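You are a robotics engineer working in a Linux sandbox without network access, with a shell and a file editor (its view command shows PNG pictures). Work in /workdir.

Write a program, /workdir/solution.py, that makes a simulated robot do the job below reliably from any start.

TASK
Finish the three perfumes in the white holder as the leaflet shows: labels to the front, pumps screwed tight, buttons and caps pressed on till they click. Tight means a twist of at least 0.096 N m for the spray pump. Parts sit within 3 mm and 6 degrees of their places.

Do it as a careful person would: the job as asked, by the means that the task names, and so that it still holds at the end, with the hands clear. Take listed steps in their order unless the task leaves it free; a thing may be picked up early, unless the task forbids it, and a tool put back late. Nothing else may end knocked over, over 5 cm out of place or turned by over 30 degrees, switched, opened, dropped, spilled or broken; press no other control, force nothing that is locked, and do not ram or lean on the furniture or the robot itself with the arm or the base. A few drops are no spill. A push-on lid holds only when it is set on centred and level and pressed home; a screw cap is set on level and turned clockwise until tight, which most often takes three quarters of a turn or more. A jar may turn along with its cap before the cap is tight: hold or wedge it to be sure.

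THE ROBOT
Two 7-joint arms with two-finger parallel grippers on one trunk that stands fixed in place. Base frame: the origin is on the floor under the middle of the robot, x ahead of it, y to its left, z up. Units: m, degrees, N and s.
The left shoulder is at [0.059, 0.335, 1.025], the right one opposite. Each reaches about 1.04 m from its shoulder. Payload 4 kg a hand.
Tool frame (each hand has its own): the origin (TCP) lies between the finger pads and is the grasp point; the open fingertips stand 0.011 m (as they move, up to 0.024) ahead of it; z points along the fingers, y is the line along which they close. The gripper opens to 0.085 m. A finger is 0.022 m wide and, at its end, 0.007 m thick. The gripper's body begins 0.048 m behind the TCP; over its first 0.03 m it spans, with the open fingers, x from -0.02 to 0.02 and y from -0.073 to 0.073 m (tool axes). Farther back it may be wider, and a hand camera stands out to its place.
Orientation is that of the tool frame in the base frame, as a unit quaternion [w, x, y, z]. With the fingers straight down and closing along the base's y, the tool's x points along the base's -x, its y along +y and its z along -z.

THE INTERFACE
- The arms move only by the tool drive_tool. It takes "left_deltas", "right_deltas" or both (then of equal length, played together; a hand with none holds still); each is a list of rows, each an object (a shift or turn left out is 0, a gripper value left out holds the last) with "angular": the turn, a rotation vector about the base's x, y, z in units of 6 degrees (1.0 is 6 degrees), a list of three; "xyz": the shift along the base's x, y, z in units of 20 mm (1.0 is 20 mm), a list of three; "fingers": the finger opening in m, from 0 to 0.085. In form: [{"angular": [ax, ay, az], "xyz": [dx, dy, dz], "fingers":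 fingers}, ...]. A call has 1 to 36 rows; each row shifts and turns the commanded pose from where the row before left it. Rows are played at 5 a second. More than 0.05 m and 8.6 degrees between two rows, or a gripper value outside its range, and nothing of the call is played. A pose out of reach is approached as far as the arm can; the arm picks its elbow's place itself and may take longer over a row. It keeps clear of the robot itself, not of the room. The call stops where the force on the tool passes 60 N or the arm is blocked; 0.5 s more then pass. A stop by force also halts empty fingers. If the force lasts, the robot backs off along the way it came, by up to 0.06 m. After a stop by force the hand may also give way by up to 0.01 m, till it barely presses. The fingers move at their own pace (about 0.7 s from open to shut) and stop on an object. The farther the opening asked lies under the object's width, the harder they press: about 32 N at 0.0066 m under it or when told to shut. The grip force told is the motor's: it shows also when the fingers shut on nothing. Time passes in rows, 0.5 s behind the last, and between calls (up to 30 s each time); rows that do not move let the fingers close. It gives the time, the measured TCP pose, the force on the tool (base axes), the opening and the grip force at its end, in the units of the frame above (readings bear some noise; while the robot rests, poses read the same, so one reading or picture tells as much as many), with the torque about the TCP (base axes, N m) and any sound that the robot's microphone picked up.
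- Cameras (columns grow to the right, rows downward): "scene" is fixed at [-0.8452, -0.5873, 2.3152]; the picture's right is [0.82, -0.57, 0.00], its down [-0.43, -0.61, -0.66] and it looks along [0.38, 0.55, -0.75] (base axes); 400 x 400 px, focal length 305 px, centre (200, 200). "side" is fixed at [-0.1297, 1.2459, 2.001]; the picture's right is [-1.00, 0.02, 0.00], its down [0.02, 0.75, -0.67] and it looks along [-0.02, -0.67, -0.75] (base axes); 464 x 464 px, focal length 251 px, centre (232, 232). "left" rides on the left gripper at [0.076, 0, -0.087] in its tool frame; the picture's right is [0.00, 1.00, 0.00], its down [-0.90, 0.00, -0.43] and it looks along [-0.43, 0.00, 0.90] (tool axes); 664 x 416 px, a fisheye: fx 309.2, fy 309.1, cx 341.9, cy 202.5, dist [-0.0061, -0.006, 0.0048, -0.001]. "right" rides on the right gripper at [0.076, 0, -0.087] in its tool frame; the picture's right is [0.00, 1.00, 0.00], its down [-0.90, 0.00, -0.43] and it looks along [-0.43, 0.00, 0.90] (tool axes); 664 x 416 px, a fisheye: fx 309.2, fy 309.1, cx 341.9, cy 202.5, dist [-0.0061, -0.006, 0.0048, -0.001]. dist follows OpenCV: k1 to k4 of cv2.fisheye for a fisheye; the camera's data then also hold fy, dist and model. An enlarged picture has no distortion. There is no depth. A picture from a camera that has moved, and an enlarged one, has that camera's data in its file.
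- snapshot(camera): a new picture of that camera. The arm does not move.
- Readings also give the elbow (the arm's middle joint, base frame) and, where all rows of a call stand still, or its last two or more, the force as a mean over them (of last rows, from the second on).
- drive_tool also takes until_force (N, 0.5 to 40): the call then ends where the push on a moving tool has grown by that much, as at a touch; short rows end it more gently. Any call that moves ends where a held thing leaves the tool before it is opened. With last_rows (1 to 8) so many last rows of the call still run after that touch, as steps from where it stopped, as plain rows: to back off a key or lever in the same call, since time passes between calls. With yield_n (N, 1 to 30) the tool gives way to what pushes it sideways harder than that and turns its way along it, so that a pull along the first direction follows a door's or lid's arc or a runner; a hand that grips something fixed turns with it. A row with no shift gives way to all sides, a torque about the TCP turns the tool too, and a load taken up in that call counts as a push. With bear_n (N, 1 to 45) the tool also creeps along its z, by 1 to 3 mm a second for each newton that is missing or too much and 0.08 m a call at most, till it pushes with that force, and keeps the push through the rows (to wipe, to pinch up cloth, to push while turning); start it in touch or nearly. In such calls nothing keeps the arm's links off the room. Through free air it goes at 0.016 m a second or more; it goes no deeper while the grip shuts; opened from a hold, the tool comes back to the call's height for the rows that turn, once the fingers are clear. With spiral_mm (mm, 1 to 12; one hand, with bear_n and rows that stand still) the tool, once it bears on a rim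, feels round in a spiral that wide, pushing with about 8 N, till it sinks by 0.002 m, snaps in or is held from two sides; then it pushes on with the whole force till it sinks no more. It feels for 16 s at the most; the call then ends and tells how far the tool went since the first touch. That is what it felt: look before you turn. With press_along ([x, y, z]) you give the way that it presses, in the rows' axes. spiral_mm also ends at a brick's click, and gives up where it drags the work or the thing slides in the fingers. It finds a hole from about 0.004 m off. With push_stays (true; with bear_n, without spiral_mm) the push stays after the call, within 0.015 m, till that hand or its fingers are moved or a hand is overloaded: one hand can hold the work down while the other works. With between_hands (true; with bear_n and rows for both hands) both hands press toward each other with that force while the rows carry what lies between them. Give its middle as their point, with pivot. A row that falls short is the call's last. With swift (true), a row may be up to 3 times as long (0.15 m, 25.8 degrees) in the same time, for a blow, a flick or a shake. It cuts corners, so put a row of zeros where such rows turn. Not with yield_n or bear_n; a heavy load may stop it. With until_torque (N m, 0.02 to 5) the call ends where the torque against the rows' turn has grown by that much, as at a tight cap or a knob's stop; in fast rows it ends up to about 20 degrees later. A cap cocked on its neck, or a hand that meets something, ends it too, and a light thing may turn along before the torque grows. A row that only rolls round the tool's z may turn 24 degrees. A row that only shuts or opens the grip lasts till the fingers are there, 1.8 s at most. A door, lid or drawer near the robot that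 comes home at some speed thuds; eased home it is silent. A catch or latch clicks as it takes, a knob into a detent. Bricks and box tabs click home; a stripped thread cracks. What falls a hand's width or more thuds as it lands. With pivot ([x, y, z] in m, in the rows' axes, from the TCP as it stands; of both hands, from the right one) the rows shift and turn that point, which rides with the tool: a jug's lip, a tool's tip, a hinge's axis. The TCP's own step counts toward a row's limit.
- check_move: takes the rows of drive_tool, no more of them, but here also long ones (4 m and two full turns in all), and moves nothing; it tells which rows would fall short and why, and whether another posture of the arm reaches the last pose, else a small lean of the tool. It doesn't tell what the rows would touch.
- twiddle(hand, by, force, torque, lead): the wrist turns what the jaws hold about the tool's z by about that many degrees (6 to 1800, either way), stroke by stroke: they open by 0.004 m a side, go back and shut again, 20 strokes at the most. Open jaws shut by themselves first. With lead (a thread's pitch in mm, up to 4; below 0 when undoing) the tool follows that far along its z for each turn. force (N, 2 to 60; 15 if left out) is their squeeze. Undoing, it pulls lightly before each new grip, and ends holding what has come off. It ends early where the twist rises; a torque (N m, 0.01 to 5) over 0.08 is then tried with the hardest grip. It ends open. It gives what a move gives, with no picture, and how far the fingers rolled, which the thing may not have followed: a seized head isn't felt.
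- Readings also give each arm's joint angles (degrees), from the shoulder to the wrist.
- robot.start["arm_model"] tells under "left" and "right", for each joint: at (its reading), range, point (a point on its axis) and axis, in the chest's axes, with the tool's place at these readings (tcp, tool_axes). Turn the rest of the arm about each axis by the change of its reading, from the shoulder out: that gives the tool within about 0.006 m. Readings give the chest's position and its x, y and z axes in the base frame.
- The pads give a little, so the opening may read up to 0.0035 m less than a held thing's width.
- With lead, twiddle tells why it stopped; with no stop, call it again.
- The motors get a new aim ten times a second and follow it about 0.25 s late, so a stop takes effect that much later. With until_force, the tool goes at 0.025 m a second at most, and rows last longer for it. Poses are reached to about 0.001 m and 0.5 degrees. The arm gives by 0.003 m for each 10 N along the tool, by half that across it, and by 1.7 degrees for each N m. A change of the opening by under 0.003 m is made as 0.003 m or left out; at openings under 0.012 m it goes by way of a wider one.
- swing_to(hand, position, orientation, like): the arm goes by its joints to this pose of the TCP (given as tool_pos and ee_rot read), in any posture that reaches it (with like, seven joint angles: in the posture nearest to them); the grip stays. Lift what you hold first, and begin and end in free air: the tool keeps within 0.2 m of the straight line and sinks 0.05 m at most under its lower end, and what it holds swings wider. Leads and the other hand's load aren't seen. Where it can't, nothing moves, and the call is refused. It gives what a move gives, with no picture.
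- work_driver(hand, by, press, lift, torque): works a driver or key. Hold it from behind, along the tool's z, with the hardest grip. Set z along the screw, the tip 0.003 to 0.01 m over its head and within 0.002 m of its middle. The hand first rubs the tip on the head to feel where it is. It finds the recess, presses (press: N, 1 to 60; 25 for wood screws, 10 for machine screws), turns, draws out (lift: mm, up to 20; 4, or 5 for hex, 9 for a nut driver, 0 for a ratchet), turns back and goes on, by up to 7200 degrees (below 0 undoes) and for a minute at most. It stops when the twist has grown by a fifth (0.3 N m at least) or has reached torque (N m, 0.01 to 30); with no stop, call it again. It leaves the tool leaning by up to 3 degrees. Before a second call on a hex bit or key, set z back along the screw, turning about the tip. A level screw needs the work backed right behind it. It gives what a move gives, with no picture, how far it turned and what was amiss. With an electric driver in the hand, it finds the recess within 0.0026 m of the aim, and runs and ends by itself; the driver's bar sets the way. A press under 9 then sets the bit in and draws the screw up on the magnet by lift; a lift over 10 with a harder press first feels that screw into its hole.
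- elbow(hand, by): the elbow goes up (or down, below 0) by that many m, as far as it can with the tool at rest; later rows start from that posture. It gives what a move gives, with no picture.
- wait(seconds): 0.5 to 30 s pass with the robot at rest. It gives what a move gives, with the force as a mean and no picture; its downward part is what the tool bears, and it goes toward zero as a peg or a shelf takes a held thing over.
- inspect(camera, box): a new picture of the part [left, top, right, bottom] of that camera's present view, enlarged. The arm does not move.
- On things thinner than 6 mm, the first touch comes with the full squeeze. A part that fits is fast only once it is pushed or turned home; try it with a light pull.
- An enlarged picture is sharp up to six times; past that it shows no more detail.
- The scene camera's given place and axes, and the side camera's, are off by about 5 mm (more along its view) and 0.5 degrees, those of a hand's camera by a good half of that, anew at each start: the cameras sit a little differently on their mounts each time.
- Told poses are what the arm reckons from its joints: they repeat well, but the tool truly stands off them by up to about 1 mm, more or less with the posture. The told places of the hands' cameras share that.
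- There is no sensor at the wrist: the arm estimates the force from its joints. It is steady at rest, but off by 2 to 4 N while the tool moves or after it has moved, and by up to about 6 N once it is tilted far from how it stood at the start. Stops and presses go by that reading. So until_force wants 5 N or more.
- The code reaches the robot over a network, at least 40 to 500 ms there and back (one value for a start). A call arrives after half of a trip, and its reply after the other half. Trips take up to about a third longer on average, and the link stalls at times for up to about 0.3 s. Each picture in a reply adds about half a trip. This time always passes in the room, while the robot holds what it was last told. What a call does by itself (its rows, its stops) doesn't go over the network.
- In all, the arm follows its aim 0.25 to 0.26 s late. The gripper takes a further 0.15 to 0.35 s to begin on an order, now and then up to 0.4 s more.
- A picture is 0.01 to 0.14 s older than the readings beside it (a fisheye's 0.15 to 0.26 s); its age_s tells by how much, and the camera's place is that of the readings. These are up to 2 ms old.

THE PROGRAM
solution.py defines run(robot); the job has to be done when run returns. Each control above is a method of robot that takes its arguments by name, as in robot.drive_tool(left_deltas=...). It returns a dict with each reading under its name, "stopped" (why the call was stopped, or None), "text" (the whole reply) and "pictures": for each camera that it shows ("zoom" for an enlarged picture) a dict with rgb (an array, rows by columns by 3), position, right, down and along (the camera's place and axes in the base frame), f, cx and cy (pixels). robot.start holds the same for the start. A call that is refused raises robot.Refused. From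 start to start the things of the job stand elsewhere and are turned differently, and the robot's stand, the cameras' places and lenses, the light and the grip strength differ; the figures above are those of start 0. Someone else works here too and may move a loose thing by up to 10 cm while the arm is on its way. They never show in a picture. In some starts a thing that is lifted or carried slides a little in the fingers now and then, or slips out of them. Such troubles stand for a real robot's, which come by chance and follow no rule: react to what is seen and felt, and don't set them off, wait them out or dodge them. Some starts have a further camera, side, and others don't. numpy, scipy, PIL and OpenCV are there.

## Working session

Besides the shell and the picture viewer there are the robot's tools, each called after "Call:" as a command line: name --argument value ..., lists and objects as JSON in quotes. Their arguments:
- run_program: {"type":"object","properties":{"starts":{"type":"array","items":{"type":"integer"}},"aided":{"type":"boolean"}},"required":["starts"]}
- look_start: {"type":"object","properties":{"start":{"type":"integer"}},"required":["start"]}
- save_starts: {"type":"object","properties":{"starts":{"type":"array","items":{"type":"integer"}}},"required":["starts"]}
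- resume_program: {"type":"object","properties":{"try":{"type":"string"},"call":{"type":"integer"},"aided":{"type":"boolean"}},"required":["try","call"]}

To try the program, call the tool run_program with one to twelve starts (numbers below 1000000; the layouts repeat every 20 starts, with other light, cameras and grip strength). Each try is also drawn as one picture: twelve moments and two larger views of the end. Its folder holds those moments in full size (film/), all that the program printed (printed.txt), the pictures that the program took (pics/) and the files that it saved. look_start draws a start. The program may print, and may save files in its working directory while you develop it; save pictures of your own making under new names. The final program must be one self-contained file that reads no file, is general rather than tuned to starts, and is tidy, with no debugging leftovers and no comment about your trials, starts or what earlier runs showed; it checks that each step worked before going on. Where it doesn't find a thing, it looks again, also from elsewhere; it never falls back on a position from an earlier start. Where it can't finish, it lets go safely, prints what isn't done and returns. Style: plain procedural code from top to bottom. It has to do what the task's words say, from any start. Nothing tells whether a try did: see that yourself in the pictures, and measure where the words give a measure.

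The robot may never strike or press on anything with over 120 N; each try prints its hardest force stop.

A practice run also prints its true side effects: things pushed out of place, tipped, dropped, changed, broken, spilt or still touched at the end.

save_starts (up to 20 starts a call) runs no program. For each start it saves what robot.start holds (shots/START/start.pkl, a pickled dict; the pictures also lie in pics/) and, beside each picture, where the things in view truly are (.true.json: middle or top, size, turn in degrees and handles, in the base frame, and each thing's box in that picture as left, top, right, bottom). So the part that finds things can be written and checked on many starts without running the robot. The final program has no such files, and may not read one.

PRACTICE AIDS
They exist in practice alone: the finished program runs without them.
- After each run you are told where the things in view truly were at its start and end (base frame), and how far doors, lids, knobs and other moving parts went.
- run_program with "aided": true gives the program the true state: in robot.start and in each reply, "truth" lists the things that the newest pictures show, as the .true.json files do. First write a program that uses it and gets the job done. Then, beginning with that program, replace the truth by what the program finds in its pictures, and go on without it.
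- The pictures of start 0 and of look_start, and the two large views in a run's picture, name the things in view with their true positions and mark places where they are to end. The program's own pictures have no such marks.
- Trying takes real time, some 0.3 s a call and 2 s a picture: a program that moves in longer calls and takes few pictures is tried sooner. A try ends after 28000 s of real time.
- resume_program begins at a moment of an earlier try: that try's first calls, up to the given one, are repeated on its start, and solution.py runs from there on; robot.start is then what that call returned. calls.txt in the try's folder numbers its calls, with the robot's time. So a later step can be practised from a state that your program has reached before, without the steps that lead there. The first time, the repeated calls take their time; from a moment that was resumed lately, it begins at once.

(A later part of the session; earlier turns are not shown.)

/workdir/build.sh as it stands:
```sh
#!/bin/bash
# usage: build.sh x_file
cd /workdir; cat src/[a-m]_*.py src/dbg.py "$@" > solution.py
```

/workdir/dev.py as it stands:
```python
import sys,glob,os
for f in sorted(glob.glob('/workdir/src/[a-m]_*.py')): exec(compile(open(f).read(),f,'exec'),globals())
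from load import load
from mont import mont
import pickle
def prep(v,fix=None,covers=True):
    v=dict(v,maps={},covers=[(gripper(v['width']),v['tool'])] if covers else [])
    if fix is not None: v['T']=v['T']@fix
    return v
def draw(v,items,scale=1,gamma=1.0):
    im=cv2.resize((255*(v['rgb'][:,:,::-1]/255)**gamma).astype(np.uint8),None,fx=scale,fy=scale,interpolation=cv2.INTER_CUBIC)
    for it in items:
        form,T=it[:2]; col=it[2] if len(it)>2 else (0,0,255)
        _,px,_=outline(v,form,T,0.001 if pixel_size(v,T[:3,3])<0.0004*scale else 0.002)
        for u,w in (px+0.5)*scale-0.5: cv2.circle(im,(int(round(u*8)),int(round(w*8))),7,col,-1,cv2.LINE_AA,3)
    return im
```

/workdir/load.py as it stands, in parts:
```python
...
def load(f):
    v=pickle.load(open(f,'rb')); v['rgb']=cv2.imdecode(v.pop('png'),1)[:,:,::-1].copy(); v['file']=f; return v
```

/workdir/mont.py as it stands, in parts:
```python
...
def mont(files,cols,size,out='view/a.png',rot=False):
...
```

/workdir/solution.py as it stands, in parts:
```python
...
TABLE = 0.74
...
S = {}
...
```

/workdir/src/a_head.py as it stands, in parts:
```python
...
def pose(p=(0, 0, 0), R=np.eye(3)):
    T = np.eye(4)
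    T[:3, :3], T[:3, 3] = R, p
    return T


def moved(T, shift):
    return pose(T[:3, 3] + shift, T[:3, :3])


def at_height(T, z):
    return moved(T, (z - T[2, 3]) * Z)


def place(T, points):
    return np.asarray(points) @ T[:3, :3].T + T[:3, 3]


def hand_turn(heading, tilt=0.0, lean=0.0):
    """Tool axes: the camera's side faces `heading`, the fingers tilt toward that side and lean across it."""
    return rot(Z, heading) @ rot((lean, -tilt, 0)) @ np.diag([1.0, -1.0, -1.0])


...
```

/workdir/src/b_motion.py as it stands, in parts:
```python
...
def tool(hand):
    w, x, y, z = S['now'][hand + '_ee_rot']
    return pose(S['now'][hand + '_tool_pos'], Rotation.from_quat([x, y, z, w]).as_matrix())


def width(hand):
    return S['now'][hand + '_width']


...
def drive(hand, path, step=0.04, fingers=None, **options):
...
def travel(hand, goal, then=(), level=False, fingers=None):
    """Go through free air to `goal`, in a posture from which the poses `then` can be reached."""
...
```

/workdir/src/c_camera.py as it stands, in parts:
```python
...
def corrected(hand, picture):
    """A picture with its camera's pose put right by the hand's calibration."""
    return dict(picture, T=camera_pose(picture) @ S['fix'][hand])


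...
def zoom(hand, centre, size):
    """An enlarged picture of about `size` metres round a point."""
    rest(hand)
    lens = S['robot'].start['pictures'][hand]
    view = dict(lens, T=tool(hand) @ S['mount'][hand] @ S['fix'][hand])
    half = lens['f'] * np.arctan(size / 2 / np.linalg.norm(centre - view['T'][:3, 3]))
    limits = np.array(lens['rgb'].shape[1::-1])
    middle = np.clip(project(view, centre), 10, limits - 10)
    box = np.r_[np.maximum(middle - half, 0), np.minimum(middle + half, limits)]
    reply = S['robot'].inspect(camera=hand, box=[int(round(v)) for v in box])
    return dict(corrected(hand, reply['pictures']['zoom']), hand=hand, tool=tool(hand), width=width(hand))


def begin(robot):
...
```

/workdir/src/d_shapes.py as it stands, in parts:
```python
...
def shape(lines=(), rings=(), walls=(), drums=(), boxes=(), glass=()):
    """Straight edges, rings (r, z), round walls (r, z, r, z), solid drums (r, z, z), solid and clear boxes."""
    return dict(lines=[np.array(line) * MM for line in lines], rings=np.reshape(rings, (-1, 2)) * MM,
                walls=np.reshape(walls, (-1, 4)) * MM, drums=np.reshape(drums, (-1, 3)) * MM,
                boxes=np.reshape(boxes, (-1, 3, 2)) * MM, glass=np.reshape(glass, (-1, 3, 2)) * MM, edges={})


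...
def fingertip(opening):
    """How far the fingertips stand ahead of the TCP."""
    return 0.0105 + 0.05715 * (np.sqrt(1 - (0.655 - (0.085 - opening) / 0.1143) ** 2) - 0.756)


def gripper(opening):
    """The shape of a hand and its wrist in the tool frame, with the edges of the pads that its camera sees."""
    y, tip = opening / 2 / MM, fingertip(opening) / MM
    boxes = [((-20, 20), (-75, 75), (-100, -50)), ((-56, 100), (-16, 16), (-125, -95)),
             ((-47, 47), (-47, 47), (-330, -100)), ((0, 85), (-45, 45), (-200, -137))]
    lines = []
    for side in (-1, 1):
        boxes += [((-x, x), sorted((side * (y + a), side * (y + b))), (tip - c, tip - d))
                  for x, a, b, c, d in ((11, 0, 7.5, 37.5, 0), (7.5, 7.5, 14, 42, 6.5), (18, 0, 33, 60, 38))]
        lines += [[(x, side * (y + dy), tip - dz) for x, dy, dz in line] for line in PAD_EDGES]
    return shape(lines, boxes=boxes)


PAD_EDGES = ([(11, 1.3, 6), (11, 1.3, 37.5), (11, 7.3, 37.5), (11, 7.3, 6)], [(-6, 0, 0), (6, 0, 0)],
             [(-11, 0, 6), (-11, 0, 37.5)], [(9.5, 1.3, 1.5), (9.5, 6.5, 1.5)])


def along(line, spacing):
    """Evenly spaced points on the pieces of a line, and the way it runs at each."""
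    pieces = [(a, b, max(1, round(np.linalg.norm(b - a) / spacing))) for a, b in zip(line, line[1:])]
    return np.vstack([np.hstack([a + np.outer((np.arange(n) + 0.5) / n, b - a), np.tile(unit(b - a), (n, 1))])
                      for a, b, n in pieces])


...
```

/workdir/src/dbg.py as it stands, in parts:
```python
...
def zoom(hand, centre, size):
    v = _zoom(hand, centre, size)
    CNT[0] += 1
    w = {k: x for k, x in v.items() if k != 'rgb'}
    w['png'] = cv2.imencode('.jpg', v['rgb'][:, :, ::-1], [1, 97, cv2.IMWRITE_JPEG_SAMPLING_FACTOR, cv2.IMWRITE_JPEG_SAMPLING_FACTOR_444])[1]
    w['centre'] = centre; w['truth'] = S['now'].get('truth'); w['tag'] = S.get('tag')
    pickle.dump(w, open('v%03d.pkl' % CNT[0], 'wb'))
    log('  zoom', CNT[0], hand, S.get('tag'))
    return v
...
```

```bash
cd /workdir && cat load.py mont.py vw.py seg0.py fing2.py src/x_util.py src/x_collect.py; ls src runs; cat shots/1/pics/*scene*.true.json | head -c 5000
```

```text
import pickle,cv2,glob,numpy as np
def load(f):
    v=pickle.load(open(f,'rb')); v['rgb']=cv2.imdecode(v.pop('png'),1)[:,:,::-1].copy(); v['file']=f; return v
import sys,cv2,numpy as np
def mont(files,cols,size,out='view/a.png',rot=False):
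    ims=[]
    for f in files:
        im=cv2.imread(f) if isinstance(f,str) else f
        if im is None: im=np.zeros((size,size,3),np.uint8)
        if rot: im=cv2.rotate(im,cv2.ROTATE_180)
        s=size/max(im.shape[:2]); im=cv2.resize(im,None,fx=s,fy=s,interpolation=cv2.INTER_AREA if s<1 else cv2.INTER_CUBIC).copy()
        if isinstance(f,str): cv2.putText(im,f.split('/')[-1][:-4],(4,14),0,0.45,(0,0,255),1)
        ims.append(im)
    h=max(i.shape[0] for i in ims)
    ims=[cv2.copyMakeBorder(i,0,h-i.shape[0],0,max(0,size-i.shape[1]),0)[:,:size] for i in ims]
    while len(ims)%cols: ims.append(np.zeros_like(ims[0]))
    cv2.imwrite(out,np.vstack([np.hstack(ims[i:i+cols]) for i in range(0,len(ims),cols)]))
if __name__=='__main__':
    mont(sys.argv[3:],int(sys.argv[1]),int(sys.argv[2]))
from dev import *
d=sys.argv[1]; cols=int(sys.argv[2]); size=int(sys.argv[3]); idx=[int(a) for a in sys.argv[4:]]
fs=[f'runs/{d}/v{i:03d}.pkl' for i in idx] if idx else sorted(glob.glob(f'runs/{d}/v*.pkl'))
ims=[]
for f in fs:
    v=load(f); im=v['rgb'][:,:,::-1].copy(); cv2.putText(im,f[-7:-4]+' '+str(v['tag']),(5,24),0,0.8,(0,0,255),2); ims.append(im)
mont(ims,cols,size)
from dev import *
def tones(rgb):
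    im=cv2.GaussianBlur(rgb.astype(np.float32),(0,0),1.2)
    L=np.log(im+8)
    c=np.stack([L.mean(2),L[...,0]-L[...,1],L[...,1]-L[...,2]],-1)
    like=(abs(c[...,1]-0.08)<0.09)&(abs(c[...,2]-0.42)<0.2)&(c[...,0]>4.2)
    t=np.median(c[like],0)
    return c-t,t
if __name__=='__main__':
    ims=[]
    for s in (9,10,16,8,2,5,13,0):
        vs=[load(f) for f in sorted(glob.glob(f'runs/008_start{s}/v*.pkl'))]
        vs=[v for v in vs if v['tag']=='tile']
        print(s,[np.round(tones(v['rgb'])[1],2).tolist() for v in vs])
        if s in (10,8,2):
          for v in (vs[1],vs[2],vs[3]):
            c,t=tones(v['rgb'])
            ims.append(np.clip(np.stack([128+c[...,2]*300,128+c[...,0]*80,128+c[...,1]*400],-1),0,255).astype(np.uint8))
    mont(ims,3,600)
from dev import *
from scipy.optimize import least_squares
CAL=pickle.load(open('cal.pkl','rb'))
def lines(p):
    t1,t2,L,c,h=p
    return [[(h,t1,7),(h,t1,L-1)],[(h,t2,7),(h,t2,L-1)],[(h,t1+.5,L),(h,t2-.5,L)],[(-5,0,0),(5,0,0)],[(-h,0,7),(-h,0,L-1)],[(-h,0.5,L),(-h,4,L)],[(h-c,1,c),(h-c,t2-.7,c)],[(h,0,8),(h,0,L-1)],[(-h+1,0,L),(h-1,0,L)]]
def pads(w,p,only=None):
    y,tip=w/2/MM,fingertip(w)/MM
    return shape([[(x,s*(y+dy),tip-dz) for x,dy,dz in l] for s in (-1,1) for i,l in enumerate(lines(p)) if only is None or i==only])
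p=np.array([1.3,6.4,37.5,1.3,11])
data=[]
import fing
for s in (9,10,16,8,2,5,13,0):
    vs=[load(f) for f in sorted(glob.glob(f'runs/008_start{s}/v*.pkl'))]
    vs=[prep(v,covers=False) for v in vs if v['tag']=='finger']
    for g in (vs[:3],vs[3:]):
        T=fing.calibrate(g[0])[0]
        data.append([s,g,T])
for it in range(3):
    obs=[]
    for d in data:
        s,g,T=d
        d[2],cl,_=refine(g,pads(g[0]['width'],p),T,g[0]['T'],(4,4,6,.35,.35,.35),0.0012 if it==0 else 0.0005)
        o=[]
        for v in g:
            P,D=edges(pads(v['width'],p),np.ones(3),0.001)
            W=place(d[2],P); uv=project(v,W); n=unit((project(v,W+1e-4*D@d[2][:3,:3].T)-uv)[:,::-1])*[1,-1]
            ok=(uv>8).all(1)&(uv<655).all(1)
            off,c=nearest_edges(v,W,uv,n,0.0004)
            o.append((uv+n*(off/pixel_size(v,W))[:,None],n,ok*c,pixel_size(v,W)))
        obs.append(o)
    p0=p.copy()
    def pts(w,p):
        y,tip=w/2/MM,fingertip(w)/MM; out=[];ids=[]
        for s in (-1,1):
            for i,(l,l0) in enumerate(zip(lines(p),lines(p0))):
                a,b=[np.array((x,s*(y+dy),tip-dz))*MM for x,dy,dz in l]; n=max(1,round(np.linalg.norm(np.subtract(*[np.array((x,s*(y+dy),tip-dz))*MM for x,dy,dz in l0]))/0.001))
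                out.append(a+np.outer((np.arange(n)+.5)/n,b-a)); ids+=[i]*n
        return np.vstack(out),np.array(ids)
    def res(x,full=False):
        r=[];I=[]
        for k,(d,o) in enumerate(zip(data,obs)):
            T=nudged(d[2],d[1][0]['T'],x[4+6*k:10+6*k]); P,ids=pts(d[1][0]['width'],np.r_[x[:4],11])
            for v,(uv,n,c,sz) in zip(d[1],o):
                if len(uv)!=len(P): continue
                e=((project(v,place(T,P))-uv)*n).sum(1)*sz*1000
                r.append(e*c if not full else np.c_[e,c,ids])
            if not full:
                C=d[1][0]['T']; F=np.linalg.inv(C)@d[1][0]['tool']@np.linalg.inv(T)@C
                r.append(np.r_[F[:3,3]*1000/4,rotvec(F[:3,:3])/0.35]*0.1)
        return np.concatenate(r)
    r=least_squares(res,np.r_[p[:4],np.zeros(6*len(data))],loss='soft_l1',f_scale=0.05,max_nfev=6)
    p=np.r_[r.x[:4],11]; print(np.round(p,2))
    for k,d in enumerate(data): d[2]=nudged(d[2],d[1][0]['T'],r.x[4+6*k:10+6*k])
e=res(r.x*np.r_[np.ones(4),np.zeros(6*len(data))],True)
for i in range(9): m=(e[:,2]==i)&(e[:,1]>0.3); print(i,m.sum(),np.round(np.median(e[m,0]),3),np.round(np.median(abs(e[m,0])),3),np.round(e[(e[:,2]==i)&(e[:,1]>0),1].mean(),2))
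for s,g,T in data:
    v=g[0]; C=v['T']; F=np.linalg.inv(C)@v['tool']@np.linalg.inv(T)@C; x=CAL.get((s,v['hand'])); e=''
    if x is not None:
        Fc=pose(x[:3],rot(x[3:6])); Tt=np.linalg.inv(v['tool'])@v['T']@Fc@np.linalg.inv(v['T'])@T
        e='dots %s %s  tool seen at %s %s'%(np.round(x[:3]*1000,1),np.round(x[3:6],2),np.round(Tt[:3,3]*1000,2),np.round(rotvec(Tt[:3,:3]),2))
    print(s,v['hand'][0],np.round(F[:3,3]*1000,1),np.round(rotvec(F[:3,:3]),2),e)
cv2.imwrite('view/a.png',np.hstack([draw(v,[(pads(v['width'],p),data[0][2])],1.2,0.6) for v in data[0][1][1:]]))
def tip(w):
    s = 0.655 - (0.085 - w) / 0.1143
    return 0.0105 + 0.05715 * (np.sqrt(1 - s * s) - 0.756)
def say(r): log('      TEXT', ' | '.join(l for l in r['text'].split('\n') if not l.startswith(('left_', 'right_', 'chest', 't:', 'left joints', 'right joints'))))
def still(hand, n=3, **o):
    r = note(hand, S['robot'].drive_tool(**{hand + '_deltas': [{'xyz': [0, 0, 0]}] * n}, **o)); return r
def truth(name, near):
    t = [t for c in ('scene','left','right') for t in S['robot'].snapshot(camera=c)['truth'] if t['name'] == name]
    t = min(t, key=lambda t: np.linalg.norm(np.array(t['centre'][:2]) - near[:2])); log('TRUTH', t['centre'], t['yaw'], t['tilt'], t['foot_top_z']); return t
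def begin2(robot):
    S.clear()
    S.update(robot=robot, now=robot.start, still=True, aim={}, shoulder={}, mount={}, fix={}, lens={})
    for hand in HANDS:
        S['aim'][hand] = tool(hand)
        S['shoulder'][hand] = np.array([0.059, 0.335 if hand == 'left' else -0.335, 1.025])
        pic = robot.snapshot(camera=hand)['pictures'][hand]
        robot.start.setdefault('pictures', {})[hand] = pic
        S['mount'][hand] = np.linalg.inv(tool(hand)) @ camera_pose(pic)
        S['fix'][hand] = np.eye(4)
def lying(c, yaw, half):
    d = -rot(Z, yaw) @ X
    return pose(np.array(c) - half * d, np.column_stack([Z, np.cross(d, Z), d]))
def upright(G, p, heading):
    R = G[:3, :3]
    cur = hand_angles(R)[0]
    return pose(p, rot(Z, heading - cur)) @ G
def run(robot):
    begin(robot)
    hy = {0.4375: 0.03, 0.5245: -0.02, 0.4512: -0.02, 0.4517: 0.03, 0.375: -0.02, 0.5176: 0.03, 0.5112: 0.03}.get(robot.start['left_tool_pos'][0])
    H = np.array([0.67, hy or 0, 0.762])
    def look_from(hand, psi, beta, dist, off):
        R = hand_turn(psi, beta)
        m = S['mount'][hand]
        ray = R @ m[:3, :3] @ rot(X, off) @ Z
        T = pose(H - ray * dist - R @ m[:3, 3], R)
        for _ in range(30):
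            if stretch(hand, T) < 0.70: break
            T = moved(T, -0.01 * unit((T[:3, 3] - S['shoulder'][hand]) * [1, 1, 0]))
        if travel(hand, T):
            S['tag'] = 'holder'
            zoom(hand, H, 0.30)
    drive('right', [at_height(moved(tool('right'), -0.15 * Y), 1.05)])
    for hand, ys in (('left', (0.54, 0.30, 0.06)), ('right', (-0.18, -0.42))):
        if hand == 'left' and 0:
            travel('right', pose((0.5, -0.45, 1.05), hand_turn(180, 0)))
        for psi, beta, dist, off in ((180, 0, 0.33, 5), (180, -25, 0.3, 10), (90, 0, 0.3, 10), (-90, 0, 0.3, 10), (0, 20, 0.30, 10), (0, 60, 0.3, 10), (-40, 50, 0.35, 15), (40, 50, 0.35, 15)):
            if hy is not None: look_from(hand, psi, beta, dist * (1.3 if beta in (-25, 20) else 0.8 if beta >= 50 else 1), off)
        for y in ys:
            T = pose((0.60, y, 1.09), hand_turn(0, 17))
            ok = travel(hand, T)
            S['tag'] = 'tile'
            zoom(hand, np.array([0.69, y, TABLE]), 0.44)
        travel(hand, pose((0.62, 0.40 if hand == 'left' else -0.2, 1.0), hand_turn(0, 45)))
        S['tag'] = 'finger'
        zoom(hand, place(tool(hand), [0, 0, 0.005]), 0.12)
        for s in (-1, 1):
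            zoom(hand, place(tool(hand), [0, s * 0.045, 0.002]), 0.04)
        travel(hand, pose((0.5, 0.45 if hand == 'left' else -0.45, 1.05), hand_turn(0, 0)))
runs:
002_start0
003_start0
003_start1
003_start2
003_start5
004_start11
005_start0
006_start1
007_start4
007_start6
007_start7
008_start0
008_start10
008_start13
008_start16
008_start2
008_start5
008_start8
008_start9
009_start1
010_start1
011_start1
012_start1
013_start1
014_start1
015_start1
016_start1
017_start1
018_start1

src:
a_head.py
b_motion.py
c_camera.py
d_shapes.py
dbg.py
e_fit.py
x_collect.py
x_exp1.py
x_exp2.py
x_exp3.py
x_exp4.py
x_exp5.py
x_exp6.py
x_exp7.py
x_util.py
{"time_s": 0.0, "things": [{"name": "square bottle", "centre": [0.594, 0.376, 0.78], "size": [0.046, 0.03, 0.08], "yaw": 89.0, "tilt": 0, "foot_top_z": [0.74, 0.82], "box": [126, 262, 135, 276]}, {"name": "square bottle", "centre": [0.656, 0.229, 0.78], "size": [0.046, 0.03, 0.08], "yaw": -69.0, "tilt": 0, "foot_top_z": [0.74, 0.82], "box": [110, 247, 118, 257]}, {"name": "square bottle", "centre": [0.665, 0.315, 0.78], "size": [0.046, 0.03, 0.08], "yaw": 93.0, "tilt": 0, "foot_top_z": [0.74, 0.82], "box": [111, 259, 119, 272]}, {"name": "spray pump", "centre": [0.586, -0.343, 0.787], "size": [0.03, 0.03, 0.082], "yaw": -104.0, "tilt": 0, "foot_top_z": [0.746, 0.828]}, {"name": "spray button", "centre": [0.636, -0.116, 0.746], "size": [0.013, 0.013, 0.016], "yaw": -5.0, "tilt": 90, "foot_top_z": [0.74, 0.753]}, {"name": "tall overcap", "centre": [0.754, -0.147, 0.756], "size": [0.032, 0.032, 0.046], "yaw": -142.0, "tilt": 90, "foot_top_z": [0.74, 0.772], "box": [86, 213, 94, 221]}, {"name": "spray pump", "centre": [0.636, -0.166, 0.758], "size": [0.03, 0.03, 0.082], "yaw": -43.0, "tilt": 105, "foot_top_z": [0.73, 0.786]}, {"name":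 "spray button", "centre": [0.57, -0.09, 0.746], "size": [0.013, 0.013, 0.016], "yaw": 136.0, "tilt": 90, "foot_top_z": [0.74, 0.753]}, {"name": "tall overcap", "centre": [0.515, -0.326, 0.756], "size": [0.032, 0.032, 0.046], "yaw": 110.0, "tilt": 90, "foot_top_z": [0.74, 0.772]}, {"name": "spray pump", "centre": [0.599, -0.287, 0.787], "size": [0.03, 0.03, 0.082], "yaw": -104.0, "tilt": 0, "foot_top_z": [0.746, 0.828]}, {"name": "spray button", "centre": [0.577, 0.127, 0.748], "size": [0.013, 0.013, 0.016], "yaw": -68.0, "tilt": 0, "foot_top_z": [0.74, 0.756]}, {"name": "tall overcap", "centre": [0.768, 0.1, 0.756], "size": [0.032, 0.032, 0.046], "yaw": -11.0, "tilt": 90, "foot_top_z": [0.74, 0.772], "box": [87, 241, 97, 248]}, {"name": "pump rest", "centre": [0.599, -0.287, 0.77], "size": [0.17, 0.05, 0.06], "yaw": -104.0, "tilt": 0, "foot_top_z": [0.74, 0.8], "box": [103, 186, 114, 208]}]}
```

View /workdir/start0/pics/000_scene.png

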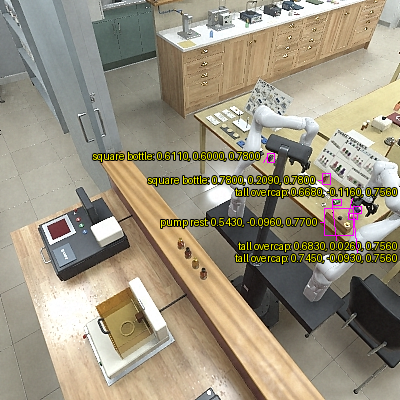

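```bash
cd /workdir && cat > tl.py <<'EOF'
from dev import *
s=sys.argv[1]
vs=[load(f) for f in sorted(glob.glob(f'runs/008_start{s}/v*.pkl'))]
vs=[v for v in vs if v['tag']=='tile']
print(vs[0]['rgb'].shape, vs[0]['f'], vs[0]['T'])
mont([v['rgb'][:,:,::-1] for v in vs],3,660)
EOF
python3 tl.py 10
```

```text
(664, 664, 3) 576.5 [[ 0.0036 -0.9889 -0.1484  0.6469]
 [-1.     -0.0034 -0.0019  0.5394]
 [ 0.0013  0.1484 -0.9889  1.1967]
 [ 0.      0.      0.      1.    ]]
```

View /workdir/view/a.png

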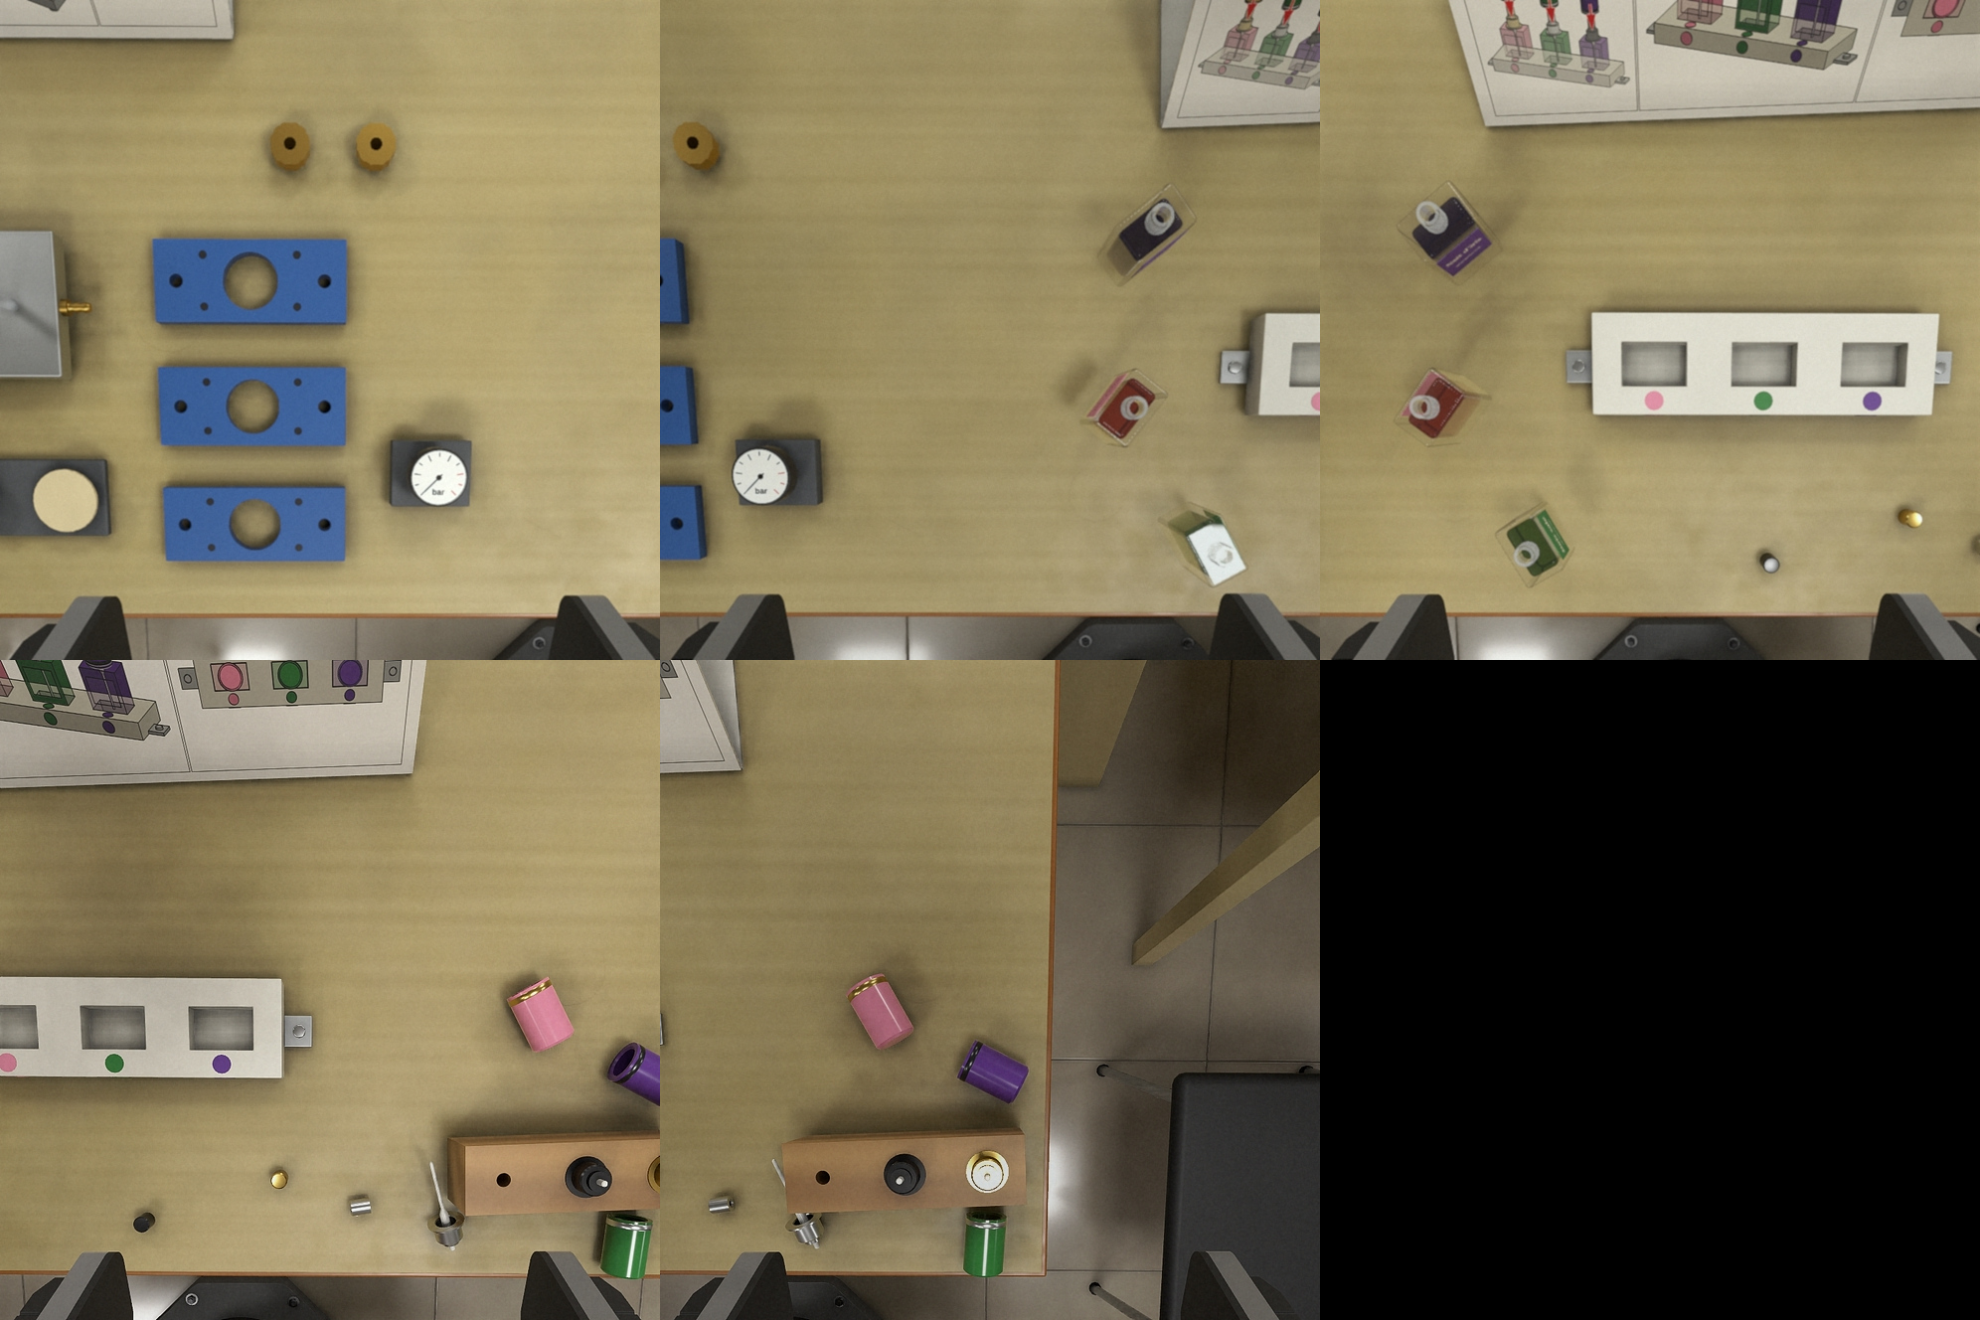

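```bash
cd /workdir && python3 - <<'EOF'
import re
p='src/d_shapes.py'; s=open(p).read()
a=s.index('def gripper(opening):'); b=s.index('def along(line')
s=s[:a]+'''def gripper(opening):
    """The solids of a hand and its wrist in the tool frame; the two pads come first."""
    y, tip = opening / 2 / MM, fingertip(opening) / MM
    fingers = [((-x, x), sorted((side * (y + a), side * (y + b))), (tip - c, tip - d))
               for x, a, b, c, d in ((11, 0, 7.5, 37.5, 0), (7.5, 7.5, 14, 42, 6.5), (18, 0, 33, 60, 38)) for side in (-1, 1)]
    return shape(boxes=fingers + [((-20, 20), (-75, 75), (-100, -50)), ((-56, 100), (-16, 16), (-125, -88)),
                                  ((-47, 47), (-47, 47), (-330, -100)), ((0, 85), (-45, 45), (-200, -137))])


def pad_edges(opening):
    """The edges of the finger pads that the hand's own camera sees."""
    y, tip = opening / 2 / MM, fingertip(opening) / MM
    lines = [[(11, dy, 7), (11, dy, 36.3)] for dy in (0, 1.5, 6.62)] + [
        [(11, 2, 37.33), (11, 6.1, 37.33)], [(-5, 0, 0), (5, 0, 0)], [(-11, 0, 7), (-11, 0, 36.3)],
        [(9.62, 1, 1.38), (9.62, 5.9, 1.38)], [(-10, 0, 37.33), (10, 0, 37.33)]]
    return shape([[(x, side * (y + dy), tip - dz) for x, dy, dz in line] for line in lines for side in (-1, 1)])


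'''+s[b:]
open(p,'w').write(s)
p='src/c_camera.py'; s=open(p).read()
s=s.replace('''    return dict(corrected(hand, reply['pictures']['zoom']), hand=hand, tool=tool(hand), width=width(hand))''',
'''    return dict(corrected(hand, reply['pictures']['zoom']), hand=hand, tool=tool(hand), width=width(hand),
                maps={}, covers=[(gripper(width(hand)), tool(hand))])''')
open(p,'w').write(s)
p='src/dbg.py'; s=open(p).read()
s=s.replace("if k != 'rgb'}","if k not in ('rgb', 'maps', 'covers')}")
s=s.replace("w['centre'] = centre;","w['fix'] = S['fix'][hand]; w['centre'] = centre;")
open(p,'w').write(s)
EOF
cat > src/x_collect.py <<'EOF'
def run(robot):
    begin(robot)
    drive('right', [at_height(moved(tool('right'), -0.15 * Y), 1.05)])
    for hand, ys in (('left', (0.66, 0.44, 0.22, 0.0)), ('right', (-0.22, -0.44))):
        for y in ys:
            T = pose((0.575, y, 1.09), hand_turn(0, 17))
            ok = travel(hand, T)
            S['tag'] = 'tile'
            zoom(hand, np.array([0.68, y, TABLE]), 0.44)
        travel(hand, pose((0.62, 0.44 if hand == 'left' else -0.15, 1.0), hand_turn(0, 45)))
        S['tag'] = 'finger'
        zoom(hand, place(tool(hand), [0, 0, 0.005]), 0.12)
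        travel(hand, pose((0.5, 0.45 if hand == 'left' else -0.45, 1.05), hand_turn(0, 0)))
EOF
./build.sh src/x_util.py src/x_collect.py
```

```text
(no output)
```

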